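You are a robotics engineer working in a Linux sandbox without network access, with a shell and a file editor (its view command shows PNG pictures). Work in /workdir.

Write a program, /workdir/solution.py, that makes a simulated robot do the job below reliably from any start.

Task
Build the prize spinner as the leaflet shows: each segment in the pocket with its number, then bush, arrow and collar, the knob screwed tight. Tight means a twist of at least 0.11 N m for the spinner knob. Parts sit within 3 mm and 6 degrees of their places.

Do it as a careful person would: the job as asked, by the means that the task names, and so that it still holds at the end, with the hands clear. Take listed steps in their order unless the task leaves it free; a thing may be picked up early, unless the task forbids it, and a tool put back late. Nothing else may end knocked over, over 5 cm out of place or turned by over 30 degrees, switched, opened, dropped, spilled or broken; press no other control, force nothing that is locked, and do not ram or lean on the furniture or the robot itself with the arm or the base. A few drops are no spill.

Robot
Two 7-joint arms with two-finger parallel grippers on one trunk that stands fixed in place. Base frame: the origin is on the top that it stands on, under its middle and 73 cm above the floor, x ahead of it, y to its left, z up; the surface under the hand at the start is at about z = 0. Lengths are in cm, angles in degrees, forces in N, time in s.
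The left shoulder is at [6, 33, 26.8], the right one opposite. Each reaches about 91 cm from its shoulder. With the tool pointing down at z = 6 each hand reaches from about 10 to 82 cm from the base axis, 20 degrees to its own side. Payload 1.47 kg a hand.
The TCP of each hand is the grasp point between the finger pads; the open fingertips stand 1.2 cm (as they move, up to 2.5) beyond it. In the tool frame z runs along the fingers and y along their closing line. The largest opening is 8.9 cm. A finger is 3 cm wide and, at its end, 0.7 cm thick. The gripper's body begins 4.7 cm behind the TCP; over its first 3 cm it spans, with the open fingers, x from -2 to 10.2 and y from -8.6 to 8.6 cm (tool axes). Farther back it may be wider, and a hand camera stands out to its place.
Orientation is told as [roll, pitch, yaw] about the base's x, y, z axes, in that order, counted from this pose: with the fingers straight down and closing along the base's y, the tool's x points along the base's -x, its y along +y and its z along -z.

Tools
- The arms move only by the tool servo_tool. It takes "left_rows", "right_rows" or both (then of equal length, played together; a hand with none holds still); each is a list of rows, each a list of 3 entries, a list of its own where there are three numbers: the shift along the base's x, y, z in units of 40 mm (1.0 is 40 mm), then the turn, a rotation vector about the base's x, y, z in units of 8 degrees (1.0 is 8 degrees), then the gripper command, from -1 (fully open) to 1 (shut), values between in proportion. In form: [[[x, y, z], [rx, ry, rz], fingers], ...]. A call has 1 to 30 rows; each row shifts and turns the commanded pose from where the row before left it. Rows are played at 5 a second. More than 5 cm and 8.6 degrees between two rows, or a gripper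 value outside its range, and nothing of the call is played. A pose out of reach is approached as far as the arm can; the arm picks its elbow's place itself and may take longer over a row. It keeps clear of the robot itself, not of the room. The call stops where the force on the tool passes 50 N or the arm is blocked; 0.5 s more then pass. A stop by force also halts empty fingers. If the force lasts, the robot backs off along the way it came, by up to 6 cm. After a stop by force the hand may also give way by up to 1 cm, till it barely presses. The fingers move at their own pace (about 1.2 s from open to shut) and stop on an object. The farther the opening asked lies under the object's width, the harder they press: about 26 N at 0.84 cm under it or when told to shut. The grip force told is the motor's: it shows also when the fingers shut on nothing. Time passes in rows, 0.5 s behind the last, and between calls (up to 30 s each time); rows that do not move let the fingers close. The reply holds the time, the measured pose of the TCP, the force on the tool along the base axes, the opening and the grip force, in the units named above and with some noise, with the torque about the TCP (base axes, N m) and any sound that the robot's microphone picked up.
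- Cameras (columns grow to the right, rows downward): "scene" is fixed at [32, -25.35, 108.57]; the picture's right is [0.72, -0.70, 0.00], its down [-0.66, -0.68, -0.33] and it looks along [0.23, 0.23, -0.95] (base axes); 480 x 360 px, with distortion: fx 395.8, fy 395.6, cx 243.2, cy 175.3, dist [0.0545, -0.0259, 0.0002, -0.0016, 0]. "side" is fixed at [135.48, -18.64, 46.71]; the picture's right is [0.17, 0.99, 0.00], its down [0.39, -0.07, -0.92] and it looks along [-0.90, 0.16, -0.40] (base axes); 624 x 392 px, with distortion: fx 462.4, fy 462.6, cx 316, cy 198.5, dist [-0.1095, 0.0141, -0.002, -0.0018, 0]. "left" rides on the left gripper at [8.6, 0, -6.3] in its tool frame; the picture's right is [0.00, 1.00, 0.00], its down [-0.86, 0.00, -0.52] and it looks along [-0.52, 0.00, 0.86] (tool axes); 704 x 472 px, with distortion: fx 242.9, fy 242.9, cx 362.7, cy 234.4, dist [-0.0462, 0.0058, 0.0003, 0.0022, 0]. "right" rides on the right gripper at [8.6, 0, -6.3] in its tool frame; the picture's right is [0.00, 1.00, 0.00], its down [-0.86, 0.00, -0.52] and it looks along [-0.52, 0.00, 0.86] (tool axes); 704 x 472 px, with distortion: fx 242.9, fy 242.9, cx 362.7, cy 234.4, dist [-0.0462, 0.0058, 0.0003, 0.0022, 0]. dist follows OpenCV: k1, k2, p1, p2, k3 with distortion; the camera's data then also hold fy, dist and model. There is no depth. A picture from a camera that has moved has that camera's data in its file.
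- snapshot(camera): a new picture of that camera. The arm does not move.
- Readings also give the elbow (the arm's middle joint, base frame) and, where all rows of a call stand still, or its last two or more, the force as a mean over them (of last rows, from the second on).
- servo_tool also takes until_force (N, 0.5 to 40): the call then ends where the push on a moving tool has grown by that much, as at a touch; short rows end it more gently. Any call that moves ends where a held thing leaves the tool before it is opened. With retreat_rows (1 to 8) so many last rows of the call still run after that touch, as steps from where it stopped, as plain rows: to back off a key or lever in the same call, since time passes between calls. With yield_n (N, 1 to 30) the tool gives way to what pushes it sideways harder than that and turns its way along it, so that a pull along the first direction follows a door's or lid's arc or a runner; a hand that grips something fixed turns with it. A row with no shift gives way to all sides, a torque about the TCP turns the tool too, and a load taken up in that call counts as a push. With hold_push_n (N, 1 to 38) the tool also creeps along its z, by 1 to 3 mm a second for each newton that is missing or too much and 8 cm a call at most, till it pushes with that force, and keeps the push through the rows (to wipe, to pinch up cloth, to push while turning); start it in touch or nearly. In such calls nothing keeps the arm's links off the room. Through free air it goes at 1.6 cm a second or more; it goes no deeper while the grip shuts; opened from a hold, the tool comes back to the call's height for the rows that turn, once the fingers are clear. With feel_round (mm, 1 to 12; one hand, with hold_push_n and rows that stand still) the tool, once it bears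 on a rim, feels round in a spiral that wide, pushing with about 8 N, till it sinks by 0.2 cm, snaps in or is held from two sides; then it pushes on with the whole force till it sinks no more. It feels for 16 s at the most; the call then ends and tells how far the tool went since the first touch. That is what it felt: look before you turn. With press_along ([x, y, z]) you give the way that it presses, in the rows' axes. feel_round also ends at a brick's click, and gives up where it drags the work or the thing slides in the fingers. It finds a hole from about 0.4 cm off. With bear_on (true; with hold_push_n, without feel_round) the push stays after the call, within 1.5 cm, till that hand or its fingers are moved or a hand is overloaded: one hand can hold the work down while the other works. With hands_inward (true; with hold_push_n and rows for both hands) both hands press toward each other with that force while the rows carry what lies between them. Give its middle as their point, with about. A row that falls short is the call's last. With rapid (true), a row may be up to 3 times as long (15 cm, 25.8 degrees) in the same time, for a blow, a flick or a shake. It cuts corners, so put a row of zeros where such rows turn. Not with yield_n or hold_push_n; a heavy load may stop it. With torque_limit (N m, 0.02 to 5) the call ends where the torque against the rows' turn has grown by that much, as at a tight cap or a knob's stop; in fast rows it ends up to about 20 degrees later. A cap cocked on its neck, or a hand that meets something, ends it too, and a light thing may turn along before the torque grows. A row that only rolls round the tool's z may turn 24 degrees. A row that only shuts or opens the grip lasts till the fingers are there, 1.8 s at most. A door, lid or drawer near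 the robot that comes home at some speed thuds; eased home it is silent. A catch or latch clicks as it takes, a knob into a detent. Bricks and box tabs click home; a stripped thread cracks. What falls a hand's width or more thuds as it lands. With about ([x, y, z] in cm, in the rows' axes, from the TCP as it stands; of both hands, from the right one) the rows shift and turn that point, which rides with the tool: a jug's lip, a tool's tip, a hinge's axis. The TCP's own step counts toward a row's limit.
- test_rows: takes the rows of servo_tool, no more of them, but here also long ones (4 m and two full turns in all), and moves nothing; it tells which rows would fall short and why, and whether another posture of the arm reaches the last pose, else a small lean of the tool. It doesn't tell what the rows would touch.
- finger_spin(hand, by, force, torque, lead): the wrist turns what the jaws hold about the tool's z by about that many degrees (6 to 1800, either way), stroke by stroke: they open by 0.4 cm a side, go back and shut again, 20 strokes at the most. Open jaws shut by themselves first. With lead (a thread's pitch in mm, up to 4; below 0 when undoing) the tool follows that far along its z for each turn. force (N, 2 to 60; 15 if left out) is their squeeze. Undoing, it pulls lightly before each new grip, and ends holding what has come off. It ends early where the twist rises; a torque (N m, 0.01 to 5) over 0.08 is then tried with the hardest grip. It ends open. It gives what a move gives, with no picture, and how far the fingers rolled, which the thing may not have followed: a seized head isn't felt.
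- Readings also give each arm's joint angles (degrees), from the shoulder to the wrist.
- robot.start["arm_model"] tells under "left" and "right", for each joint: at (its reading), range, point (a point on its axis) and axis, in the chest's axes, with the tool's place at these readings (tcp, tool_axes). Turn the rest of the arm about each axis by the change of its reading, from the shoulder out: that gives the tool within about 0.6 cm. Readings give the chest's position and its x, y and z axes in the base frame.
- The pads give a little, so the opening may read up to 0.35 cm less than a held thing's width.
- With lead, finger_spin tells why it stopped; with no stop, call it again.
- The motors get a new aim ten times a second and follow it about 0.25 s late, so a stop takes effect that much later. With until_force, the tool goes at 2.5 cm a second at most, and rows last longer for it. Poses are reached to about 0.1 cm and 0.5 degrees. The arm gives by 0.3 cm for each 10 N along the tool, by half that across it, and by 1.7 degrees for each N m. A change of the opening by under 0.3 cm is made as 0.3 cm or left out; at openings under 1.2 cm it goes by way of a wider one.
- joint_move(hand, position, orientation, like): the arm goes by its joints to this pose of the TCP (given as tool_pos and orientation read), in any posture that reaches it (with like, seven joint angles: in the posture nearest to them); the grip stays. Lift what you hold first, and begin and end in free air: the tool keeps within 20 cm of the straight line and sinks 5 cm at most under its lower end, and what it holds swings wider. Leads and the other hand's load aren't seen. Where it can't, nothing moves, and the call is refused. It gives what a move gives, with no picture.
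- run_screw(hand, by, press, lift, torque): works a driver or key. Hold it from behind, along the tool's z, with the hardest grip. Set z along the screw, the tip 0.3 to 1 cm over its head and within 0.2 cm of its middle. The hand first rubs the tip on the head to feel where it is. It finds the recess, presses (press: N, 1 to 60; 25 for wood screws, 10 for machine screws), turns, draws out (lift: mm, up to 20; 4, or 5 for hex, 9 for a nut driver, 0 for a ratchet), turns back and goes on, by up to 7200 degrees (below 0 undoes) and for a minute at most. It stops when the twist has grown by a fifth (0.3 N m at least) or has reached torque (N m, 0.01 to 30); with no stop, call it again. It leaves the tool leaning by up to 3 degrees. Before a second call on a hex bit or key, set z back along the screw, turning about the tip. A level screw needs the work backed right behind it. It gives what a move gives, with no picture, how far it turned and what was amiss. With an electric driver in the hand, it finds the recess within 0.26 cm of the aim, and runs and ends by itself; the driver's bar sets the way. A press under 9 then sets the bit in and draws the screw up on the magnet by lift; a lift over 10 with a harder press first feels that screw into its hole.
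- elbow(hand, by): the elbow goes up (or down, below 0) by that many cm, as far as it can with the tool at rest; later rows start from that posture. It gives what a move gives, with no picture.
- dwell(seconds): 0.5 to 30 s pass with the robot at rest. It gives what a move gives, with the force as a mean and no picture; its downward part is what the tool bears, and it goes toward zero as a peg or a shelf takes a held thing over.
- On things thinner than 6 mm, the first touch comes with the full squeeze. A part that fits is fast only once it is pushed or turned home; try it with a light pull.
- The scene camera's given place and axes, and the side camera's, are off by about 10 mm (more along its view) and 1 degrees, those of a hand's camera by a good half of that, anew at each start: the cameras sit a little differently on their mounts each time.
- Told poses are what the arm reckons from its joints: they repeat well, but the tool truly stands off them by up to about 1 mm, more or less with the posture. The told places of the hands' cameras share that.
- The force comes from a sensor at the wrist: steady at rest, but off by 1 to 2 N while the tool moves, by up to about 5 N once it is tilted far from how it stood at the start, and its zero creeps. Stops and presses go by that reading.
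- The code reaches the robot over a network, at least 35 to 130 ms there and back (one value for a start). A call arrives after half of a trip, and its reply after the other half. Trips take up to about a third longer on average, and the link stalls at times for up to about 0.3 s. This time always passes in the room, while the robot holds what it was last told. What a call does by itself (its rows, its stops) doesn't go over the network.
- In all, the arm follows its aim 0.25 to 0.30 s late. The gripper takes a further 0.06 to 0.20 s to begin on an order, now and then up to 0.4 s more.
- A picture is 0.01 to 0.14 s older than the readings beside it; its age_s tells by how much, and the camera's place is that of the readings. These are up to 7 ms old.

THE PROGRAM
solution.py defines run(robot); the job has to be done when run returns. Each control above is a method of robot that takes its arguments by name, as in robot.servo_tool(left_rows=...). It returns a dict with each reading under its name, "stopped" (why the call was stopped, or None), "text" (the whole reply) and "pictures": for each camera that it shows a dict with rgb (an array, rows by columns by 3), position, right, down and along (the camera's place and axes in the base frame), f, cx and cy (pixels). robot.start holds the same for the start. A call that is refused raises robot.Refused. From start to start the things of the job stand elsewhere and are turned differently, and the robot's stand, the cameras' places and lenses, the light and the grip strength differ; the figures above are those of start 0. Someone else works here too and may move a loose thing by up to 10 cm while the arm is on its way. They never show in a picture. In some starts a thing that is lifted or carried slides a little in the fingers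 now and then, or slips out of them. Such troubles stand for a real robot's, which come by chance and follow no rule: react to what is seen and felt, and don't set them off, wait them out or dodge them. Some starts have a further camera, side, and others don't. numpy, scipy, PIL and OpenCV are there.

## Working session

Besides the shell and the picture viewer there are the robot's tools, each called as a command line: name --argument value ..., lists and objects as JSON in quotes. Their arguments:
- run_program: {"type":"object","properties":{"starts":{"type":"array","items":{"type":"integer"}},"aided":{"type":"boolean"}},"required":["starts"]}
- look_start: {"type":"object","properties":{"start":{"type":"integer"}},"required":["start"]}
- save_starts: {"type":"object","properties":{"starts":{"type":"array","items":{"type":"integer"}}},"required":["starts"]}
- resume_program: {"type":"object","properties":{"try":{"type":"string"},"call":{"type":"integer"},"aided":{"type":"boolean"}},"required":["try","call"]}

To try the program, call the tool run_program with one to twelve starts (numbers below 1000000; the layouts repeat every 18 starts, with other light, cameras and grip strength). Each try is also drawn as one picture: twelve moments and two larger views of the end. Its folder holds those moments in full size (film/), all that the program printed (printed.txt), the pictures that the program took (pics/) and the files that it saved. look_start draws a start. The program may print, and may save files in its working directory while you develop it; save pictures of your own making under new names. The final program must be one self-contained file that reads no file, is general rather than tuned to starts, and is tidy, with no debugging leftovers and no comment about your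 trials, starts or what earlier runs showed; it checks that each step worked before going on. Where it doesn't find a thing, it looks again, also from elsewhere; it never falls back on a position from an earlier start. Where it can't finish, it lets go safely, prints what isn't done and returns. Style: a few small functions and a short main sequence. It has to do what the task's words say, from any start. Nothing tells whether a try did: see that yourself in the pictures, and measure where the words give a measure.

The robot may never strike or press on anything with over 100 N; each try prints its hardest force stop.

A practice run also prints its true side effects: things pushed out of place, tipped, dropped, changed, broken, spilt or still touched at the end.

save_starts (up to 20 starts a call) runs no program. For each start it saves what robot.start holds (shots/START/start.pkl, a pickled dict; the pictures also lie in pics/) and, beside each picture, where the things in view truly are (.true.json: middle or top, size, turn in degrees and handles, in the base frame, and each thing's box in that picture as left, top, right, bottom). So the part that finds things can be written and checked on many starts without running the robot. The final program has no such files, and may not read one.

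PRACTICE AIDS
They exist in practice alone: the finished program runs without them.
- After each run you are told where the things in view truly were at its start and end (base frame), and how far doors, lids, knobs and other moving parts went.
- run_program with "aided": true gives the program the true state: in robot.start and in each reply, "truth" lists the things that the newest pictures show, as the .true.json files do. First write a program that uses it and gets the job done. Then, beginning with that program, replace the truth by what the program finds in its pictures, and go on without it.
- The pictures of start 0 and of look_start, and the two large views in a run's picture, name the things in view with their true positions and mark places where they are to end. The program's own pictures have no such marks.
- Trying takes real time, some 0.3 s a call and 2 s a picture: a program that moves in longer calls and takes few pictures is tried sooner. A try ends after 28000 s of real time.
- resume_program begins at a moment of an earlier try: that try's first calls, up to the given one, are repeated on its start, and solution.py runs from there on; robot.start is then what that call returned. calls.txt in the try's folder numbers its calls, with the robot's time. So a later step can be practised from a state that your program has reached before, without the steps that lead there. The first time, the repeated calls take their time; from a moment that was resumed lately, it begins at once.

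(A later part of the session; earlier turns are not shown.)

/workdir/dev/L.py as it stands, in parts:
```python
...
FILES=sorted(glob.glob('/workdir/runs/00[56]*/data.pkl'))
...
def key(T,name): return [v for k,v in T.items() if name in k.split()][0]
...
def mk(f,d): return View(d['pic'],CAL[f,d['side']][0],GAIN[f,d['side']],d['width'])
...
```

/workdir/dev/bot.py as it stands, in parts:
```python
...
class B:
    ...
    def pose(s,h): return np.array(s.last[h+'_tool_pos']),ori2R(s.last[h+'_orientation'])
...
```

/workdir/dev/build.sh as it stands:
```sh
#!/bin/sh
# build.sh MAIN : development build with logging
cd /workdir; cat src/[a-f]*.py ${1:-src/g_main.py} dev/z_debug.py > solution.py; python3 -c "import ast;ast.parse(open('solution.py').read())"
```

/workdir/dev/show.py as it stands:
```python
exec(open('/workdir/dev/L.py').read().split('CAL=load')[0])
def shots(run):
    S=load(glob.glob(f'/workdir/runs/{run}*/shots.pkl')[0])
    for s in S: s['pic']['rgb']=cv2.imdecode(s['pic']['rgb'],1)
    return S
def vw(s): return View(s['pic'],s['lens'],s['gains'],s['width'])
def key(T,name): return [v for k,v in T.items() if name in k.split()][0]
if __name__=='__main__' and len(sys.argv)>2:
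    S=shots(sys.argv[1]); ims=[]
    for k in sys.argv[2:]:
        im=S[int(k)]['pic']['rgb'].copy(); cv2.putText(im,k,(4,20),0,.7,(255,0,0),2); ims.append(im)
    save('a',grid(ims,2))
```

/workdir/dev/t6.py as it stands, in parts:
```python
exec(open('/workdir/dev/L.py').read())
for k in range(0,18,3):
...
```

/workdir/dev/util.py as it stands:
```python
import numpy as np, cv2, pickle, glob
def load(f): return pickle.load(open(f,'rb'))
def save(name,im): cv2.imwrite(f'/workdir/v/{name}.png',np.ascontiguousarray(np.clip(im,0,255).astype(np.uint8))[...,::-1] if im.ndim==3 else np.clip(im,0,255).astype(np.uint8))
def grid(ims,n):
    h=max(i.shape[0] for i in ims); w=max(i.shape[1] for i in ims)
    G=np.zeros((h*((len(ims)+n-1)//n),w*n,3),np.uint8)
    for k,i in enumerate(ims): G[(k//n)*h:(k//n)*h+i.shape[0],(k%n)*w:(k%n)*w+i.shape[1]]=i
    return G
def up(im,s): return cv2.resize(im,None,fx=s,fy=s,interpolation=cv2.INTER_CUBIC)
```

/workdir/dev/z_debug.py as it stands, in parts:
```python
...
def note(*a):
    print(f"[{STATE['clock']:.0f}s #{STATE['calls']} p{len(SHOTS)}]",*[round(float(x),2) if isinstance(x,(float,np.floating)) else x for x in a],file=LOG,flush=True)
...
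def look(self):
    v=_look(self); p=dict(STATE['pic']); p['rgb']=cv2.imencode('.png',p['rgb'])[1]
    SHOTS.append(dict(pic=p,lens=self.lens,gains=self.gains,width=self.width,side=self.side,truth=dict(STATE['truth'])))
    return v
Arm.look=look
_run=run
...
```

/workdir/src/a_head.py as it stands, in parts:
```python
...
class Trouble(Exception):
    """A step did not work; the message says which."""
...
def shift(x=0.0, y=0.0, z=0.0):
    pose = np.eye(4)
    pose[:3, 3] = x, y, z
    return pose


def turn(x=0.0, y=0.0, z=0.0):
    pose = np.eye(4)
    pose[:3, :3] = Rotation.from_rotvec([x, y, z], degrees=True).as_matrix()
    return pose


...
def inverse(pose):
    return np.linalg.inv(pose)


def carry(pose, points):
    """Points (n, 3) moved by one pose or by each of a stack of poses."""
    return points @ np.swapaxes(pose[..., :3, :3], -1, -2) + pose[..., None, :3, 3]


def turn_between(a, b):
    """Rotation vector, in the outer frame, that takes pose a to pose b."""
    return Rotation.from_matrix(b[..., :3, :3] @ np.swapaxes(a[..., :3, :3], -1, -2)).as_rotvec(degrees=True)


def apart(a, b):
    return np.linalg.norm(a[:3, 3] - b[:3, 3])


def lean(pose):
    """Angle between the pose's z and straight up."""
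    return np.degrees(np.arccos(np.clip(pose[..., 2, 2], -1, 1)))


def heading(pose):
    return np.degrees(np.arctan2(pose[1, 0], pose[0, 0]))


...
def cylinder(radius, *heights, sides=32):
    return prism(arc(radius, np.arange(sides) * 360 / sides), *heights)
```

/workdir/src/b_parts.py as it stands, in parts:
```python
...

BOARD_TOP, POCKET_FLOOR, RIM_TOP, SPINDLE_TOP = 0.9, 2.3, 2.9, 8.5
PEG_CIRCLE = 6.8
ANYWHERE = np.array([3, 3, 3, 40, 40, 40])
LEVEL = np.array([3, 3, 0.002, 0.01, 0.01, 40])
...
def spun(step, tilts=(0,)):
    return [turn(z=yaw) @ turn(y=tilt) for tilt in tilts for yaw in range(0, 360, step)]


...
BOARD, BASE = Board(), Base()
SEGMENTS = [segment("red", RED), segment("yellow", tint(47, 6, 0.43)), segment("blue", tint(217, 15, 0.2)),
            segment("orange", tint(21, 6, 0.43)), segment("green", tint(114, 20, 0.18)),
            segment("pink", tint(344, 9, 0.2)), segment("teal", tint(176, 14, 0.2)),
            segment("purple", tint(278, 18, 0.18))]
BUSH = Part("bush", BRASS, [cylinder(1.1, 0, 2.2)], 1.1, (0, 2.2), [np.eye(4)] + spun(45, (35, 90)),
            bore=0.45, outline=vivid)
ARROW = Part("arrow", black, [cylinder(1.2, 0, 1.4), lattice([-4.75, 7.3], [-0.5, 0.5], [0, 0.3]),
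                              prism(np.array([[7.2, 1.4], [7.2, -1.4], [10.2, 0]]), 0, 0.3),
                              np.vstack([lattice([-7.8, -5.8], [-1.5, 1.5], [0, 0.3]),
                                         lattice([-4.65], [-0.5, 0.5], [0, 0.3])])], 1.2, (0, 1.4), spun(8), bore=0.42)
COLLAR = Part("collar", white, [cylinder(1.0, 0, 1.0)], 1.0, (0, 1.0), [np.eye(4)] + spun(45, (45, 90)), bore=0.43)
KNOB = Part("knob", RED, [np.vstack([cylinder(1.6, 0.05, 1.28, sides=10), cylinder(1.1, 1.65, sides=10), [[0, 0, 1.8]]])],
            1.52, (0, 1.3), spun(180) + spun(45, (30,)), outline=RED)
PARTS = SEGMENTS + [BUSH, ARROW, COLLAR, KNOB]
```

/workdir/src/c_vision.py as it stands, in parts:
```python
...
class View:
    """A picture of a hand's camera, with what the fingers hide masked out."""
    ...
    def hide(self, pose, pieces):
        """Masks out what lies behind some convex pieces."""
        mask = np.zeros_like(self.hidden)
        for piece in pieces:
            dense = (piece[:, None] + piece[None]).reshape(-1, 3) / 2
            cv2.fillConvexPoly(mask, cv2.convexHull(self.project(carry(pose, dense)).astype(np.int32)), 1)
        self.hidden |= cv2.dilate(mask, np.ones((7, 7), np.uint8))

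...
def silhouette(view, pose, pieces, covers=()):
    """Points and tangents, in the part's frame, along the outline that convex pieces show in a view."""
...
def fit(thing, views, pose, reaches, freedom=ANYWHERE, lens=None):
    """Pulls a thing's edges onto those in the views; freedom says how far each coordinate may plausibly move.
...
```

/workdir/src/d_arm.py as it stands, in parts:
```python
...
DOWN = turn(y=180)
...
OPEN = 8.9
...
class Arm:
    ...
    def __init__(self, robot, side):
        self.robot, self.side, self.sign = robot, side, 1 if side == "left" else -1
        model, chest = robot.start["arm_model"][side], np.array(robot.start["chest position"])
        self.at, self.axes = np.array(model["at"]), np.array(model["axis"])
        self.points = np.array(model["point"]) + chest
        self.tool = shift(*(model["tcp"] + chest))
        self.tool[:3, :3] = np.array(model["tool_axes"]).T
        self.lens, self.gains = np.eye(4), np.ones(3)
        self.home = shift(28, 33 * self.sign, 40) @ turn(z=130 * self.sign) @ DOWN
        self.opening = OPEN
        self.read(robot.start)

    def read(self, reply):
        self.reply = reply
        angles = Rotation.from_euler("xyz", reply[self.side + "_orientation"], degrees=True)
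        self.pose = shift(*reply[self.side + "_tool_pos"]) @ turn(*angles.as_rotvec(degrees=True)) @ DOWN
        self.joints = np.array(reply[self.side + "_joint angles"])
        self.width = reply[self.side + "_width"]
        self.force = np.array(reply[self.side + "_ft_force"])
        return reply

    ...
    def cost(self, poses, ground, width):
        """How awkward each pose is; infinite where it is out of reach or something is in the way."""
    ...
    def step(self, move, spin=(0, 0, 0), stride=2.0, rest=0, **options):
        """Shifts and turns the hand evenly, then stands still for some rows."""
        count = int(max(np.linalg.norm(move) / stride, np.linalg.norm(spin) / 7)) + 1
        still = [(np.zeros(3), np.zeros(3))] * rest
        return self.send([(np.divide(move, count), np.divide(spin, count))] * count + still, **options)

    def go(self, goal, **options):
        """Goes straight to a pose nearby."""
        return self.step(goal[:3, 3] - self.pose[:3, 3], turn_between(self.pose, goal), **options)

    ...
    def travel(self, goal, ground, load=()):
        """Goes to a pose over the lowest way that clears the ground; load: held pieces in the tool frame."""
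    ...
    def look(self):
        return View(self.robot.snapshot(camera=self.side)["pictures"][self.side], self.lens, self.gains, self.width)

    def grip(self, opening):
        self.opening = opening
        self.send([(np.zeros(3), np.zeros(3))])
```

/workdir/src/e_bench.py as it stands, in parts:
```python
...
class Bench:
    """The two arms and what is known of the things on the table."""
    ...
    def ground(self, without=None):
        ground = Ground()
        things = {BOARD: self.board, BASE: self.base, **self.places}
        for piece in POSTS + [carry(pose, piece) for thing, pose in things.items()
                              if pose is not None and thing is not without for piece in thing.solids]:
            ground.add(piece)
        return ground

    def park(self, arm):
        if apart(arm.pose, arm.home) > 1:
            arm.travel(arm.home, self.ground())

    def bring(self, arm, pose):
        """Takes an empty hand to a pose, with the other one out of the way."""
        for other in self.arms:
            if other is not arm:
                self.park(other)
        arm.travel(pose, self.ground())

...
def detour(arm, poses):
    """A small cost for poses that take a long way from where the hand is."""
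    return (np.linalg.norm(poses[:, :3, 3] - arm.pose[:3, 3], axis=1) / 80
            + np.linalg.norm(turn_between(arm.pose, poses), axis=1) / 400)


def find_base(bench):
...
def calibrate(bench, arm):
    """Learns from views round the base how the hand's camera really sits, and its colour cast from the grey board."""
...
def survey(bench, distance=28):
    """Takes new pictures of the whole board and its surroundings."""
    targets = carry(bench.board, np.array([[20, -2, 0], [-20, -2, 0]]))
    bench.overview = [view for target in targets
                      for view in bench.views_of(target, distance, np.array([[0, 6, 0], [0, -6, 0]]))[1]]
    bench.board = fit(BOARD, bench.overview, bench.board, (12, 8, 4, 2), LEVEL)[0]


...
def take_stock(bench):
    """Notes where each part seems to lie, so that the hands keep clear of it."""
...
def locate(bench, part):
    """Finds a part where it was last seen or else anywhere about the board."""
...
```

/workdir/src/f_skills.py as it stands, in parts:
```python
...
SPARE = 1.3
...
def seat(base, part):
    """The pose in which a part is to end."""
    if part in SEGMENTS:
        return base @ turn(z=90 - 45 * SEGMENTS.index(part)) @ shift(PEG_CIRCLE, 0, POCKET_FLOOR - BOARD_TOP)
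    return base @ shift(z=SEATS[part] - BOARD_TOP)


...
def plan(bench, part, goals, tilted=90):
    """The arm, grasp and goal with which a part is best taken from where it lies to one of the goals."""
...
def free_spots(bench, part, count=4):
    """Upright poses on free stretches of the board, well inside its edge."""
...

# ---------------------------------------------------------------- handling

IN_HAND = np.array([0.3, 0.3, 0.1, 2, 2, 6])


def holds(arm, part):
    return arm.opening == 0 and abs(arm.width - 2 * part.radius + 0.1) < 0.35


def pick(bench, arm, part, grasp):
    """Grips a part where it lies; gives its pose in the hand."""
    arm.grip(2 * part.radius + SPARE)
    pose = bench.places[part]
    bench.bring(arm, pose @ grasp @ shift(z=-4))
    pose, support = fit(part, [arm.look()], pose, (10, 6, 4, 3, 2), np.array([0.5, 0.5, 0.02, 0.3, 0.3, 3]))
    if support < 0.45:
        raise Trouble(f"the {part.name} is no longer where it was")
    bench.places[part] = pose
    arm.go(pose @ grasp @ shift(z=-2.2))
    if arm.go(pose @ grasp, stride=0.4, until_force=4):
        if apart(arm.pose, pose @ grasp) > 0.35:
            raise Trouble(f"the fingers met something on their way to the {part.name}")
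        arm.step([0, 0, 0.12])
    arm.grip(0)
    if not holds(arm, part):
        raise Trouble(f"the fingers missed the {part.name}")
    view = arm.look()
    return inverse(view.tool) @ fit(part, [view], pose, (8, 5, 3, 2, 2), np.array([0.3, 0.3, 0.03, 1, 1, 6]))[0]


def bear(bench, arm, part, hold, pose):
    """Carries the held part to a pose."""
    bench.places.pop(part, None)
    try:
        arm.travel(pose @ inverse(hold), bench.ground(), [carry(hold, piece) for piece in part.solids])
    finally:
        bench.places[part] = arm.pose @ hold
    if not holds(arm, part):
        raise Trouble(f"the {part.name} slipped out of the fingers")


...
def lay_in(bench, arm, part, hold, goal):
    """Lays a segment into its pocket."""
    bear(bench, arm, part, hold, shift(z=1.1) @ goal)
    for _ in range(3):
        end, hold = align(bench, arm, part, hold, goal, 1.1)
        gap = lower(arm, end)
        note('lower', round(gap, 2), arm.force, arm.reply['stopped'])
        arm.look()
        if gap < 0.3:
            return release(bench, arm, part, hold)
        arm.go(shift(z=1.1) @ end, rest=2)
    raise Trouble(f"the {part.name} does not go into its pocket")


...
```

```bash
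cd /workdir; cat > dev/t12.py <<'E'
exec(open('/workdir/dev/L.py').read())
class Peg:
    def edges(s,view,pose): return [(*silhouette(view,pose,[np.vstack([cylinder(0.7,0.6,2.1),cylinder(0.62,2.2)])]),None)]
R=[]
for f in FILES:
  D=load(f)
  for tag in('red','blue','teal','purple'):
    ds=[d for d in D if d['tag']==tag]
    if not ds: continue
    V=[mk(f,d) for d in ds]; t=key(ds[-1]['truth'],tag); P=[p for p in SEGMENTS if tag in p.name][0]
    if t['tilt']>1: continue
    p0=shift(*t['centre'][:2],.9)@turn(z=t['yaw']+90)
    for v in V:
        p,s=fit(P,[v],p0,(10,6,4,3,2,2),np.array([1,1,1,.01,.01,5]))
        q,s2=fit(Peg(),[v],p,(6,4,3,2),LEVEL*[1,1,1,1,1,0.001]); R.append([*(inverse(p)@q)[:2,3],s,s2,p[2,3]])
R=np.array(R); print(np.median(R,0),R.std(0))
E
python3 dev/t12.py
python3 - <<'E'
s=open('/workdir/dev/z_debug.py').read()
s=s.replace("    return v\nArm.look","    if OFFS: note('off',self.side,self.pose[:3,3],round(heading(self.pose)),v.tool[:3,3]-self.pose[:3,3],turn_between(self.pose,v.tool))\n    return v\nOFFS=True\nArm.look")
open('/workdir/dev/z_debug.py','w').write(s)
E
cat > dev/m2.py <<'E'
def run(robot):
    bench = Bench(robot)
    for arm in bench.arms:
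        bench.park(arm)
    find_base(bench)
    for arm in bench.arms:
        calibrate(bench, arm); note('base',bench.base[:3,3],heading(bench.base),arm.lens[:3,3],turn_between(np.eye(4),arm.lens),arm.gains)
    survey(bench); note('board',bench.board[:3,3],heading(bench.board))
E
dev/build.sh dev/m2.py
```

```text
[-0.25 -0.02  0.95  0.89  0.98] [0.12 0.06 0.04 0.15 0.1 ]
```

run_program --starts '[3]' --aided true

```text
start 3: the program ran to its end; ended at 75 s after 51 calls; force stops 0; side effects: none; picture: runs/008_start3/film.png
truly, at the start (base frame, cm): red spinner segment middle [66.5, 13.6, 2.0], turned 6.0 degrees; yellow spinner segment middle [29.5, 2.0, 2.0], turned -8.0 degrees; blue spinner segment middle [80.8, 12.9, 2.0], turned 71.0 degrees; orange spinner segment middle [13.3, -0.8, 1.8], turned -23.0 degrees; green spinner segment middle [66.5, 2.1, 2.0], turned -5.0 degrees; pink spinner segment middle [29.5, 13.5, 2.0], turned 8.0 degrees; teal spinner segment middle [15.5, 15.9, 2.0], turned 16.0 degrees; purple spinner segment middle [77.0, 2.1, 2.0], turned 3.0 degrees; spinner bush middle [32.0, -7.7, 2.0], turned 0.0 degrees; spinner arrow middle [70.7, -7.2, 1.6], turned 0.0 degrees; spinner collar middle [14.4, -11.5, 1.4], turned 124.0 degrees; spinner knob middle [27.5, -10.2, 1.8], turned 21.0 degrees; favour jar lid middle [40.0, 31.5, 8.1], turned -180.0 degrees; favour jar middle [40.0, 31.5, 4.3], turned -180.0 degrees; leaflet middle [66.0, 31.1, 13.3], turned 0.0 degrees; kraft party bag middle [24.0, 31.5, 5.9]
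truly, at the end (base frame, cm): red spinner segment middle [66.5, 13.6, 2.0], turned 6.0 degrees; yellow spinner segment middle [29.5, 2.0, 2.0], turned -8.0 degrees; blue spinner segment middle [80.8, 12.9, 2.0], turned 71.0 degrees; orange spinner segment middle [13.3, -0.8, 1.8], turned -23.0 degrees; green spinner segment middle [66.5, 2.1, 2.0], turned -5.0 degrees; pink spinner segment middle [29.5, 13.5, 2.0], turned 8.0 degrees; teal spinner segment middle [15.5, 15.9, 2.0], turned 16.0 degrees; purple spinner segment middle [77.0, 2.1, 2.0], turned 3.0 degrees; spinner bush middle [32.0, -7.7, 2.0], turned 0.0 degrees; spinner arrow middle [70.7, -7.2, 1.6], turned 0.0 degrees; spinner collar middle [14.4, -11.5, 1.4], turned 124.0 degrees; spinner knob middle [27.5, -10.2, 1.8], turned 21.0 degrees; kraft party bag middle [24.0, 31.5, 5.9]; prize spinner base middle [48.0, 3.8, 4.7], turned 0.0 degrees; spinner kit board middle [48.0, 3.3, 0.5], turned 0.0 degrees; favour jar lid middle [40.0, 31.5, 8.1], turned -180.0 degrees
```

```bash
cd /workdir; cat runs/008_start3/log.txt
```

```text
[13s #7 p1] off right [48.02 -2.99 32.91] -90 [ 0.01  0.   -0.01] [ 0.03 -0.    0.13]
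[21s #10 p2] off right [50.57  4.19 12.97] -180 [ 0.03  0.02 -0.04] [ 0.02 -0.06  0.11]
[24s #13 p3] off right [41.65  1.1  12.89] 91 [ 0.04  0.01 -0.03] [ 0.02 -0.05  0.1 ]
[29s #16 p4] off right [44.65  4.14 12.86] 0 [-0.02  0.01 -0.05] [-0.02 -0.06  0.12]
[32s #19 p5] off right [53.55  7.21 12.94] -90 [ 0.02  0.   -0.04] [0.03 0.   0.11]
[35s #22 p6] off right [41.57  7.11 12.91] -90 [ 0.03 -0.01 -0.02] [ 0.01 -0.01  0.12]
[35s #22 p6] base [47.98  4.41  0.9 ] 0.09 [-0.23  0.53 -0.74] [ 0.2  -0.29  0.34] [1.   0.97 1.04]
[45s #27 p7] off left [51.04  4.53 12.9 ] -180 [-0.11 -0.01 -0.04] [-0.    0.04  0.06]
[49s #30 p8] off left [53.88  7.4  12.88] -90 [-0.14 -0.05 -0.04] [-0.03 -0.06  0.19]
[51s #32 p9] off left [42.03  7.38 12.91] -90 [-0.12 -0.06 -0.04] [-0.01 -0.02  0.09]
[55s #35 p10] off left [44.97  4.44 12.94] 0 [-0.14 -0.05 -0.01] [ 0.   -0.    0.13]
[59s #38 p11] off left [41.97  1.36 12.88] 90 [-0.09 -0.02 -0.03] [ 0.01 -0.01  0.14]
[59s #38 p11] base [47.88  4.25  0.9 ] -0.03 [-0.29  0.4   0.15] [-0.46 -0.61 -0.34] [0.99 0.96 1.05]
[64s #41 p12] off left [60.63 -3.   20.55] -15 [-0.11 -0.06 -0.03] [ 0.04 -0.01  0.16]
[66s #44 p13] off left [63.81  8.61 20.54] -15 [-0.09 -0.06 -0.03] [ 0.   -0.04  0.1 ]
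[73s #49 p14] off right [31.63 -3.45 21.3 ] 45 [ 0.05 -0.01 -0.01] [-0.   -0.04  0.14]
[75s #51 p15] off right [23.17  4.99 21.35] 45 [ 0.07 -0.03  0.03] [-0.03 -0.02  0.07]
[75s #51 p15] board [47.8   3.39  0.9 ] -0.09
[75s #51 p15] end
```

```bash
cd /workdir; python3 - <<'E'
s=open('/workdir/src/d_arm.py').read()
s=s.replace("self.lens, self.gains = np.eye(4), np.ones(3)","self.lens, self.gains, self.bias = np.eye(4), np.ones(3), np.zeros(3)")
s=s.replace('''shift(*reply[self.side + "_tool_pos"]) @''','''shift(*reply[self.side + "_tool_pos"] + self.bias) @''')
s=s.replace('''        return View(self.robot.snapshot(camera=self.side)["pictures"][self.side], self.lens, self.gains, self.width)
''','''        """Takes a picture; from then on the hand's place is counted as its camera tells it."""
        view = View(self.robot.snapshot(camera=self.side)["pictures"][self.side], self.lens, self.gains, self.width)
        self.bias, self.pose = self.bias + view.tool[:3, 3] - self.pose[:3, 3], view.tool
        return view
''')
open('/workdir/src/d_arm.py','w').write(s)
s=open('/workdir/src/b_parts.py').read()
s=s.replace("PEG_CIRCLE = 6.8","PEG_CIRCLE = 6.55").replace("0.9, 2.3, 2.9, 8.5","0.9, 2.3, 2.8, 8.5")
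open('/workdir/src/b_parts.py','w').write(s)
s=open('/workdir/src/f_skills.py').read()
s=s.replace("arm.force, arm.reply['stopped'])","arm.force, bool(arm.reply['stopped']))")
open('/workdir/src/f_skills.py','w').write(s)
E
sed -i 's/^OFFS=True/OFFS=False/' dev/z_debug.py; dev/build.sh dev/m1.py
```

```text
(no output)
```

run_program --starts '[3]' --aided true

```text
start 3: the program ran to its end; ended at 97 s after 65 calls; force stops 0; side effects: none; picture: runs/009_start3/film.png
truly, at the start (base frame, cm): red spinner segment middle [66.5, 13.6, 2.0], turned 6.0 degrees; yellow spinner segment middle [29.5, 2.0, 2.0], turned -8.0 degrees; blue spinner segment middle [80.8, 12.9, 2.0], turned 71.0 degrees; orange spinner segment middle [13.3, -0.8, 1.8], turned -23.0 degrees; green spinner segment middle [66.5, 2.1, 2.0], turned -5.0 degrees; pink spinner segment middle [29.5, 13.5, 2.0], turned 8.0 degrees; teal spinner segment middle [15.5, 15.9, 2.0], turned 16.0 degrees; purple spinner segment middle [77.0, 2.1, 2.0], turned 3.0 degrees; spinner bush middle [32.0, -7.7, 2.0], turned 0.0 degrees; spinner arrow middle [70.7, -7.2, 1.6], turned 0.0 degrees; spinner collar middle [14.4, -11.5, 1.4], turned 124.0 degrees; spinner knob middle [27.5, -10.2, 1.8], turned 21.0 degrees; favour jar lid middle [40.0, 31.5, 8.1], turned -180.0 degrees; favour jar middle [40.0, 31.5, 4.3], turned -180.0 degrees; leaflet middle [66.0, 31.1, 13.3], turned 0.0 degrees; kraft party bag middle [24.0, 31.5, 5.9]
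truly, at the end (base frame, cm): red spinner segment middle [73.2, 13.2, 2.0], turned 10.0 degrees; yellow spinner segment middle [29.5, 2.0, 2.0], turned -8.0 degrees; blue spinner segment middle [80.8, 12.9, 2.0], turned 71.0 degrees; orange spinner segment middle [13.3, -0.8, 1.8], turned -23.0 degrees; green spinner segment middle [66.5, 2.1, 2.0], turned -5.0 degrees; pink spinner segment middle [29.5, 13.5, 2.0], turned 8.0 degrees; teal spinner segment middle [15.5, 15.9, 2.0], turned 16.0 degrees; purple spinner segment middle [77.0, 2.1, 2.0], turned 3.0 degrees; spinner bush middle [32.0, -7.7, 2.0], turned 0.0 degrees; spinner arrow middle [70.7, -7.2, 1.6], turned 0.0 degrees; spinner collar middle [14.4, -11.5, 1.4], turned 124.0 degrees; spinner knob middle [27.5, -10.2, 1.8], turned 21.0 degrees; leaflet middle [66.0, 31.1, 13.3], turned 0.0 degrees; prize spinner base middle [48.0, 3.8, 4.7], turned 0.0 degrees; spinner kit board middle [48.0, 3.3, 0.5], turned 0.0 degrees; favour jar lid middle [40.0, 31.5, 8.1], turned -180.0 degrees
", line 1000, in run
    arm=install(bench, part)
  File "solution.py", line 979, in install
    hold = pick(bench, arm, part, grasp)
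  File "solution.py", line 867, in pick
    raise Trouble(f"the {part.name} is no longer where it was")
<run_path>.Trouble: the red segment is no longer where it was
```

```bash
cd /workdir; cut -c1-190 runs/009_start3/log.txt
```

```text
[35s #22 p6] base [47.98  4.4   0.9 ] 0.01 [-0.22  0.5  -0.64] [ 0.2  -0.31  0.41] [0.99 0.97 1.05]
[60s #38 p11] base [47.89  4.24  0.9 ] -0.04 [-0.27  0.37  0.24] [-0.46 -0.64 -0.36] [1.   0.96 1.04]
[77s #52 p15] board [47.72  3.46  0.9 ] -0.09
[77s #52 p15] {'red ': array([66.35, 13.2 ]), 'yell': array([29.51,  1.87]), 'blue': array([80.75, 12.75]), 'oran': array([13.6 , -0.96]), 'gree': array([66.35,  1.77]), 'pink': array([29.51
[92s #61 p17] located red segment [66.36 13.25  0.91] lean 0.6
[92s #61 p17] plan left True tilt 0 [-0.   -0.    3.33] [47.9  10.79  2.3 ]
[97s #65 p18] Traceback (most recent call last):
  File "solution.py", line 1031, in run
    try: _run(Spy(robot))
         ~~~~^^^^^^^^^^^^
  File "solution.py", line 1000, in run
    arm=install(bench, part)
  File "solution.py", line 979, in install
    hold = pick(bench, arm, part, grasp)
  File "solution.py", line 867, in pick
    raise Trouble(f"the {part.name} is no longer where it was")
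<run_path>.Trouble: the red segment is no longer where it was

[97s #65 p18] end
```

```bash
cd /workdir; python3 - <<'E'
s=open('/workdir/src/f_skills.py').read()
a=s.index('# ---------------------------------------------------------------- handling')
s=s[:a]+'''# ---------------------------------------------------------------- handling

IN_HAND = np.array([0.3, 0.3, 0.1, 2, 2, 6])
STEADY = np.array([1, 1, 0.3, 0.3, 0.3, 2])


def holds(arm):
    return arm.part is not None and abs(arm.width - 2 * arm.part.radius + 0.1) < 0.35


def pick(bench, arm, part, grasp):
    """Grips a part where it lies and notes how it sits in the hand."""
    arm.grip(2 * part.radius + SPARE)
    pose = bench.places[part]
    bench.bring(arm, pose @ grasp @ shift(z=-4))
    pose, support = fit(part, [arm.look()], pose, (10, 6, 4, 3, 2), np.array([0.5, 0.5, 0.02, 0.3, 0.3, 3]))
    note('pre', support, pose[:3, 3] - bench.places[part][:3, 3])
    if support < 0.45:
        raise Trouble(f"the {part.name} is no longer where it was")
    bench.places[part] = pose
    arm.go(pose @ grasp @ shift(z=-2.2))
    if arm.go(pose @ grasp, stride=0.4, until_force=4):
        if apart(arm.pose, pose @ grasp) > 0.35:
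            raise Trouble(f"the fingers met something on their way to the {part.name}")
        arm.step([0, 0, 0.12])
    arm.grip(0)
    view = arm.look()
    pose, support = fit(part, [view], pose, (8, 5, 3, 2, 2), np.array([0.3, 0.3, 0.03, 1, 1, 6]))
    arm.part, arm.hold = part, inverse(view.tool) @ pose
    note('picked', arm.width, support, arm.hold[:3, 3], inverse(grasp)[:3, 3], turn_between(inverse(grasp), arm.hold))
    if not holds(arm):
        raise Trouble(f"the fingers missed the {part.name}")


def bear(bench, arm, pose):
    """Carries the held part to a pose."""
    part = arm.part
    try:
        arm.travel(pose @ inverse(arm.hold), bench.ground(without=part), [carry(arm.hold, piece) for piece in part.solids])
    finally:
        bench.places[part] = arm.pose @ arm.hold
    if not holds(arm):
        raise Trouble(f"the {part.name} slipped out of the fingers")


def align(bench, arm, height):
    """Brings the held part over its seat by what the hand's camera shows of both; gives the hand's pose at the seat."""
    part = arm.part
    for _ in range(4):
        view = arm.look()
        pose, support = fit(part, [view], view.tool @ arm.hold, (8, 5, 3, 2, 2), IN_HAND)
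        view.hide(pose, part.solids)
        base, base_support = fit(BASE, [view], bench.base, (8, 5, 3, 2, 2), STEADY)
        note('align', round(support, 2), round(base_support, 2), 'hold', (inverse(view.tool) @ pose)[:3, 3], 'base', base[:3, 3], turn_between(np.eye(4), base))
        if min(support, base_support) < 0.35:
            raise Trouble(f"the {part.name} is not to be seen over its place")
        arm.hold, target = inverse(view.tool) @ pose, seat(base, part)
        if part in ROUND:
            target = target @ turn(z=heading(inverse(target) @ pose))
        end = target @ inverse(arm.hold)
        note('   miss', target[:2, 3] - pose[:2, 3], turn_between(pose, target))
        if np.linalg.norm(target[:2, 3] - pose[:2, 3]) < 0.04 and np.abs(turn_between(pose, target)).max() < 0.7:
            break
        arm.go(shift(z=height) @ end, rest=2)
    return end


def lower(arm, end, force=2.5):
    """Lowers the hand straight until it touches; gives how far above its expected end it stopped."""
    arm.step([0, 0, end[2, 3] - arm.pose[2, 3] - 0.3], stride=0.2, until_force=force)
    note('lower', arm.pose[2, 3] - end[2, 3], arm.force, bool(arm.reply['stopped']))
    return arm.pose[2, 3] - end[2, 3]


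def release(bench, arm):
    """Opens a little and draws the hand back."""
    if holds(arm):
        bench.places[arm.part] = arm.pose @ arm.hold
    arm.grip(max(arm.opening, 2 * arm.part.radius + SPARE if arm.part else 0))
    arm.part = None
    arm.step(-2.5 * arm.pose[:3, 2] + [0, 0, 1.5], rest=2)


def set_down(bench, arm, goal):
    bear(bench, arm, shift(z=1) @ goal)
    lower(arm, goal @ inverse(arm.hold))
    release(bench, arm)


def let_go(bench):
    """Leaves both hands empty; what one still holds is put down on the board."""
    for arm in bench.arms:
        if holds(arm):
            goals = free_spots(bench, arm.part)
            ends = goals @ inverse(arm.hold)
            costs = arm.cost(shift(z=0.1) @ ends, bench.ground(without=arm.part), arm.width) + detour(arm, ends)
            set_down(bench, arm, goals[costs.argmin()])
        elif arm.opening < OPEN:
            release(bench, arm)


def put_in(bench, arm, goal):
    """Lowers the held part into its pocket or down the spindle."""
    part = arm.part
    height, entered = (1.1, 0.27) if part in SEGMENTS else (SPINDLE_TOP + 0.5 - goal[2, 3], SPINDLE_TOP - 0.9 - goal[2, 3])
    bear(bench, arm, shift(z=height) @ goal)
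    for _ in range(3):
        end = align(bench, arm, height)
        gap = lower(arm, end)
        arm.look()
        if gap < entered or part is KNOB:
            return
        arm.go(shift(z=height) @ end, rest=2)
    raise Trouble(f"the {part.name} does not go into its place")


def seated(bench, part, views):
    """Whether pictures show a part in its place."""
    base, _ = fit(BASE, views, bench.base, (8, 5, 3, 2), STEADY)
    target = seat(base, part)
    freedom = np.array([0.5, 0.5, 0.5, 5, 5, 5] if part in SEGMENTS else [0.03, 0.03, 1, 0.5, 0.5, 20])
    pose, support = fit(part, views, target, (8, 5, 3, 2, 2), freedom)
    note('seated', support, (inverse(target) @ pose)[:3, 3], turn_between(target, pose))
    turned = lean(inverse(target) @ pose) if part in ROUND else np.linalg.norm(turn_between(target, pose))
    if support < 0.4 or apart(target, pose) > 0.25 or turned > 4:
        return False
    bench.places[part] = seat(bench.base, part)
    return True


def take_to_seat(bench, part):
    """Fetches a part and fits it, or first only stands it upright; says whether it is in its place."""
    locate(bench, part)
    pose = bench.places[part]
    note('located', part.name, pose[:3, 3], 'lean', round(lean(pose), 1))
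    if lean(pose) > 90 and part in (BUSH, COLLAR):
        pose = bench.places[part] = pose @ shift(z=part.held[1]) @ turn(x=180)
    if lean(pose) < (9 if part is KNOB else 3):
        pose = bench.places[part] = shift(*pose[:3, 3]) @ turn(z=heading(pose))
    goals = seat(bench.base, part) @ np.array(spun(18 if part in ROUND else 360))
    direct = (lean(pose) < 1 or part not in ROUND) and plan(bench, part, goals, 1 if part is KNOB else 45)
    way = direct or plan(bench, part, free_spots(bench, part))
    if not way:
        raise Trouble(f"no hand can get at the {part.name}")
    arm, grasp, goal = way
    note('plan', arm.side, bool(direct), 'tilt', round(lean(grasp @ DOWN)), grasp[:3, 3], goal[:3, 3])
    pick(bench, arm, part, grasp)
    if not direct:
        set_down(bench, arm, goal)
        return False
    put_in(bench, arm, goal)
    if part is KNOB:
        screw(bench, arm)
    release(bench, arm)
    return seated(bench, part, [arm.look()])


def screw(bench, arm):
    for _ in range(4):
        reply = arm.read(arm.robot.finger_spin(hand=arm.side, by=720, force=15, torque=0.15, lead=1.0))
        note(reply['text'], STATE['truth'].get('spinner knob'))
        arm.look()
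        if reply['stopped']:
            break


def install(bench, part):
    for _ in range(6):
        try:
            if take_to_seat(bench, part):
                return
        except Trouble as trouble:
            print(f"{trouble}; trying again")
            note('TROUBLE', trouble)
            let_go(bench)
    raise Trouble(f"the {part.name} is not in its place")


'''
open('/workdir/src/f_skills.py','w').write(s)
s=open('/workdir/src/d_arm.py').read()
s=s.replace("        self.opening = OPEN\n","        self.opening, self.part, self.hold = OPEN, None, None\n")
open('/workdir/src/d_arm.py','w').write(s)
s=open('/workdir/src/b_parts.py').read()
s=s.replace("PARTS = SEGMENTS + [BUSH, ARROW, COLLAR, KNOB]","PARTS, ROUND = SEGMENTS + [BUSH, ARROW, COLLAR, KNOB], (BUSH, COLLAR, KNOB)")
open('/workdir/src/b_parts.py','w').write(s)
E
cat > dev/m1.py <<'E'
def run(robot):
    bench = Bench(robot)
    for arm in bench.arms:
        bench.park(arm)
    find_base(bench)
    for arm in bench.arms:
        calibrate(bench, arm); note('base',bench.base[:3,3],heading(bench.base),arm.lens[:3,3],turn_between(np.eye(4),arm.lens),arm.gains)
    survey(bench)
    take_stock(bench)
    for part in PARTS:
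        install(bench, part)
    for arm in bench.arms:
        bench.park(arm)
E
dev/build.sh dev/m1.py
```

```text
(no output)
```

run_program --starts '[3]' --aided true

```text
start 3: the program ran to its end; ended at 580 s after 430 calls; force stops 0; side effects: none; picture: runs/010_start3/film.png
truly, at the start (base frame, cm): red spinner segment middle [66.5, 13.6, 2.0], turned 6.0 degrees; yellow spinner segment middle [29.5, 2.0, 2.0], turned -8.0 degrees; blue spinner segment middle [80.8, 12.9, 2.0], turned 71.0 degrees; orange spinner segment middle [13.3, -0.8, 1.8], turned -23.0 degrees; green spinner segment middle [66.5, 2.1, 2.0], turned -5.0 degrees; pink spinner segment middle [29.5, 13.5, 2.0], turned 8.0 degrees; teal spinner segment middle [15.5, 15.9, 2.0], turned 16.0 degrees; purple spinner segment middle [77.0, 2.1, 2.0], turned 3.0 degrees; spinner bush middle [32.0, -7.7, 2.0], turned 0.0 degrees; spinner arrow middle [70.7, -7.2, 1.6], turned 0.0 degrees; spinner collar middle [14.4, -11.5, 1.4], turned 124.0 degrees; spinner knob middle [27.5, -10.2, 1.8], turned 21.0 degrees; favour jar lid middle [40.0, 31.5, 8.1], turned -180.0 degrees; favour jar middle [40.0, 31.5, 4.3], turned -180.0 degrees; leaflet middle [66.0, 31.1, 13.3], turned 0.0 degrees; kraft party bag middle [24.0, 31.5, 5.9]
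truly, at the end (base frame, cm): red spinner segment middle [48.0, 11.1, 3.4], turned -1.0 degrees; yellow spinner segment middle [52.8, 9.1, 3.4], turned -45.0 degrees; blue spinner segment middle [54.9, 4.2, 3.4], turned -90.0 degrees; orange spinner segment middle [52.8, -0.5, 3.4], turned -135.0 degrees; green spinner segment middle [48.0, -2.5, 3.4], turned -179.0 degrees; pink spinner segment middle [43.1, -0.5, 3.4], turned 135.0 degrees; teal spinner segment middle [41.3, 4.3, 3.4], turned 90.0 degrees; purple spinner segment middle [43.2, 9.2, 3.4], turned 45.0 degrees; spinner bush middle [48.0, 4.3, 4.0], turned -4.0 degrees; spinner arrow middle [49.3, 4.3, 5.8], turned 0.0 degrees; spinner collar middle [14.4, -11.5, 1.4], turned 124.0 degrees; spinner knob middle [27.5, -10.2, 1.8], turned 21.0 degrees; prize spinner base middle [48.0, 3.8, 4.7], turned 0.0 degrees; spinner kit board middle [48.0, 3.3, 0.5], turned 0.0 degrees; fruit chew bar middle [-22.8, -16.6, 1.0], turned 90.0 degrees
truly, parts that move: second chair seat turns from 0 (shut) to 360 (open) degrees: 0 at the start, 0 to 0 on the way, 0 at the end
the left hand did not get to its place; trying again
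the left hand did not get to its place; trying again
the left hand did not get to its place; trying again
the left hand did not get to its place; trying again
the left hand did not get to its place; trying again
the left hand did not get to its place; trying again
 run
    try: _run(Spy(robot))
         ~~~~^^^^^^^^^^^^
  File "solution.py", line 1039, in run
    install(bench, part)
    ~~~~~~~^^^^^^^^^^^^^
  File "solution.py", line 1026, in install
    raise Trouble(f"the {part.name} is not in its place")
<run_path>.Trouble: the collar is not in its place
```

```bash
cd /workdir; grep -v "align\|pre " runs/010_start3/log.txt | cut -c1-150 | head -120
```

```text
[35s #22 p6] base [47.99  4.4   0.9 ] -0.11 [-0.23  0.5  -0.64] [ 0.19 -0.32  0.54] [1.   0.96 1.04]
[59s #38 p11] base [47.89  4.25  0.9 ] 0.07 [-0.27  0.37  0.24] [-0.45 -0.59 -0.47] [1.   0.96 1.05]
[88s #58 p17] located red segment [66.38 13.23  0.92] lean 0.7
[88s #58 p17] plan left True tilt 0 [-0.   -0.    3.33] [47.88 10.8   2.3 ]
[97s #66 p19] picked 1.41 0.98 [0.   0.01 3.3 ] [-0.    0.    3.33] [-0.61  0.44  0.  ]
[101s #70 p20]    miss [-0.01 -0.08] [-0.12  0.04  0.11]
[102s #72 p21]    miss [-0.04  0.02] [-0.05 -0.14  0.02]
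[104s #74 p22]    miss [-0.   -0.08] [-0.17 -0.04  0.14]
[105s #76 p23]    miss [0.05 0.08] [ 0.36  0.08 -0.44]
[108s #78 p23] lower -0.03 [-0.1  0.2  0.8] True
[111s #82 p25] seated 0.95 [ 0.06  0.14 -0.11] [ 1.58 -1.79 -0.72]
[120s #89 p27] located yellow segment [29.49  1.85  0.88] lean 1.8
[120s #89 p27] plan right True tilt 0 [ 0.   -0.    3.33] [52.51  8.88  2.3 ]
[128s #96 p29] picked 1.34 0.9 [0.09 0.03 3.33] [-0.   -0.    3.33] [ 0.2  -0.51 -0.76]
[133s #100 p30]    miss [0.08 0.18] [-0.75  0.65  0.11]
[134s #102 p31]    miss [0.03 0.04] [-0.47 -0.46  0.33]
[136s #104 p32]    miss [-0.   -0.07] [ 0.38 -0.24 -0.51]
[137s #106 p33]    miss [-0.01  0.05] [-0.64 -0.01  0.69]
[140s #108 p33] lower 0.07 [ 0.1 -0.3  0.7] True
[143s #112 p35] seated 0.93 [-0.04 -0.02  0.06] [-0.11 -2.16  0.08]
[156s #122 p37] located blue segment [80.8  12.74  0.89] lean 1.1
[156s #122 p37] plan left True tilt 20 [0.42 0.3  3.69] [54.44  4.26  2.3 ]
[165s #130 p39] picked 1.41 0.87 [-0.9  -0.01  3.68] [-0.78  0.    3.64] [0.02 0.49 0.47]
[172s #134 p40]    miss [-0.05 -0.04] [0.31 0.28 1.83]
[174s #136 p41]    miss [-0.04 -0.06] [0.12 0.53 0.37]
[175s #138 p42]    miss [0.07 0.  ] [-0.03  0.5  -0.37]
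[176s #140 p43]    miss [-0.03  0.02] [0.21 0.29 0.53]
[178s #141 p43] lower 0.31 [ 0.2  0.1 -1.1] True
[179s #144 p45]    miss [ 0.15 -0.05] [-0.28  0.98 -0.17]
[181s #146 p46]    miss [-0.1  -0.01] [1.   0.26 0.7 ]
[182s #148 p47]    miss [0.04 0.01] [-1.    0.08 -0.6 ]
[183s #150 p48]    miss [-0.   -0.01] [ 1.08 -0.09  0.69]
[187s #152 p48] lower 0.02 [-0.1  0.1 -1.2] True
[189s #156 p50] seated 0.9 [ 0.04 -0.04  0.24] [0.5  0.76 0.13]
[197s #162 p52] located orange segment [13.53 -1.01  0.75] lean 18.0
[197s #162 p52] plan left True tilt 20 [ 0.16 -0.49  3.69] [52.52 -0.38  2.3 ]
[209s #170 p54] picked 1.34 0.92 [0.86 0.   3.72] [0.78 0.   3.64] [0.44 1.26 0.28]
[216s #174 p55]    miss [ 0.05 -0.13] [-0.05 -0.52 -0.38]
[217s #176 p56]    miss [-0.01 -0.07] [-0.35 -0.07 -0.48]
[218s #178 p57]    miss [-0.07  0.04] [-0.2  0.1  0.1]
[219s #180 p58]    miss [ 0.06 -0.01] [-0.11  0.09  0.17]
[223s #182 p58] lower -0.14 [ 0.4 -0.4  2.2] True
[226s #186 p60] seated 0.86 [ 0.07  0.22 -0.07] [-0.56  1.97  0.39]
[234s #193 p62] located green segment [66.33  1.76  0.83] lean 0.2
[234s #193 p62] plan left True tilt 0 [ 0.   -0.    3.33] [47.89 -2.3   2.3 ]
[244s #201 p64] picked 1.41 0.94 [0.01 0.03 3.36] [-0.   -0.    3.33] [ 0.61 -0.4   0.14]
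[251s #205 p65]    miss [-0.04  0.04] [ 0.62 -0.37  0.26]
[252s #207 p66]    miss [-0.03  0.  ] [-0.05  0.29 -0.13]
[254s #208 p66] lower -0.08 [-0.4 -0.1  0.6] True
[257s #212 p68] seated 0.97 [ 0.01 -0.07  0.19] [-1.13  2.58  0.22]
[267s #220 p70] located pink segment [29.47 13.35  0.88] lean 0.7
[267s #220 p70] plan right True tilt 0 [-0.   -0.    3.33] [43.26 -0.39  2.3 ]
[277s #228 p72] picked 1.41 0.97 [ 0.02 -0.01  3.27] [-0.    0.    3.33] [-0.4   0.2   0.62]
[284s #232 p73]    miss [0.13 0.15] [ 0.   -0.65 -0.39]
[286s #234 p74]    miss [-0.04 -0.02] [ 0.07 -0.32  0.3 ]
[287s #236 p75]    miss [0.03 0.03] [ 0.35 -0.07  0.03]
[288s #238 p76]    miss [-0.05 -0.02] [-0.03 -0.3   0.05]
[292s #240 p76] lower -0.12 [ 0.1 -0.2  0.1] True
[295s #244 p78] seated 0.98 [0.09 0.06 0.03] [ 1.12 -1.16  0.58]
[304s #251 p80] located teal segment [15.64 15.79  0.83] lean 2.7
[304s #251 p80] plan right True tilt 0 [-0.   -0.    3.33] [41.34  4.24  2.3 ]
[315s #259 p82] picked 1.41 0.92 [-0.02  0.    3.33] [-0.    0.    3.33] [-0.26  0.08 -0.03]
[320s #263 p83]    miss [0.11 0.12] [ 0.19 -0.52 -0.25]
[322s #265 p84]    miss [-0.04  0.05] [-0.13 -0.13 -0.23]
[323s #267 p85]    miss [ 0.   -0.02] [ 0.41 -0.    0.34]
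[325s #268 p85] lower 0.29 [ 0.  -0.8  0.1] True
[326s #271 p87]    miss [-0.03 -0.01] [-0.17 -0.47 -0.29]
[328s #272 p87] lower 0.22 [-0.1 -0.5  0.1] True
[331s #276 p89] seated 0.98 [ 0.07  0.09 -0.02] [ 0.9  -0.64  0.18]
[340s #282 p91] located purple segment [76.98  1.94  0.81] lean 0.4
[340s #282 p91] plan left True tilt 20 [0.3  0.42 3.69] [43.25  8.87  2.3 ]
[353s #292 p93] picked 1.41 0.95 [-0.81  0.03  3.69] [-0.78  0.    3.64] [0.12 0.11 0.62]
[359s #296 p94]    miss [-0.04 -0.12] [-0.25  0.11 -0.41]
[361s #298 p95]    miss [-0.01  0.05] [-0.7   0.2   0.19]
[362s #300 p96]    miss [-0.05 -0.05] [-0.55 -0.13 -0.19]
[363s #302 p97]    miss [0.03 0.02] [-0.29 -0.06  0.37]
[366s #303 p97] lower -0.09 [-0.2  0.1  1.3] True
[368s #307 p99] seated 0.94 [ 0.03 -0.02  0.19] [ 0.15 -0.17  0.15]
[387s #322 p105] located bush [23.01 -3.66  0.82] lean 0.5
[387s #322 p105] plan left True tilt 0 [ 0.   -0.    2.81] [47.89  4.25  3.  ]
[396s #329 p107] picked 2.21 0.69 [0.   0.03 2.77] [-0.    0.    2.81] [ 0.25 -0.51  0.72]
[402s #333 p108]    miss [-0.1  -0.04] [ 0.07 -0.32 -0.  ]
[403s #335 p109]    miss [ 0.01 -0.02] [-0.13 -0.1  -0.  ]
[406s #336 p109] lower 4.2 [-0.3 -0.2 -0.2] True
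[409s #340 p111] seated 0.67 [-0.    0.01 -0.22] [-0.04  0.01  5.08]
[420s #349 p114] located arrow [69.52 -7.09  0.88] lean 0.3
[420s #349 p114] plan right True tilt 0 [ 0.  -0.   2.7] [47.89  4.25  5.2 ]
[429s #357 p116] picked 2.4 0.89 [-0.01 -0.03  2.76] [-0.  -0.   2.7] [ 0.58 -0.39  0.08]
[433s #361 p117]    miss [0.02 0.24] [ 0.16  0.47 -0.26]
[435s #363 p118]    miss [0.03 0.  ] [ 0.04 -0.22 -0.29]
[440s #364 p118] lower -0.15 [ 0.2 -0.3  0.4] True
[442s #368 p120] seated 0.85 [ 0.03  0.02 -0.15] [-0.04  0.11  0.31]
[466s #378 p121] TROUBLE the left hand did not get to its place
[489s #388 p122] TROUBLE the left hand did not get to its place
[511s #398 p123] TROUBLE the left hand did not get to its place
[533s #408 p124] TROUBLE the left hand did not get to its place
[555s #418 p125] TROUBLE the left hand did not get to its place
[578s #428 p126] TROUBLE the left hand did not get to its place
[580s #430 p126] Traceback (most recent call last):
  File "solution.py", line 1071, in run
    try: _run(Spy(robot))
         ~~~~^^^^^^^^^^^^
  File "solution.py", line 1039, in run
    install(bench, part)
    ~~~~~~~^^^^^^^^^^^^^
  File "solution.py", line 1026, in install
    raise Trouble(f"the {part.name} is not in its place")
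<run_path>.Trouble: the collar is not in its place

[580s #430 p126] end
```

```bash
cd /workdir; sed -n 369,382p runs/010_start3/calls.txt | cut -c1-330; ls runs/010_start3 runs/010_start3/film
```

```text
369 444.4 s servo_tool
370 447.0 s joint_move
371 448.2 s servo_tool
372 449.7 s servo_tool
373 452.1 s joint_move
374 456.9 s servo_tool
375 456.9 s snapshot
376 461.6 s servo_tool
377 462.9 s servo_tool
378 466.1 s servo_tool
379 466.9 s servo_tool
380 468.3 s servo_tool
381 469.9 s servo_tool
382 473.4 s servo_tool
runs/010_start3:
calls.txt
film
film.png
log.txt
pics
printed.txt
shots.pkl
solution.py

runs/010_start3/film:
00_0s.png
01_27s.png
02_64s.png
03_88s.png
04_110s.png
05_138s.png
06_193s.png
07_241s.png
08_299s.png
09_372s.png
10_518s.png
11_580s.png
```

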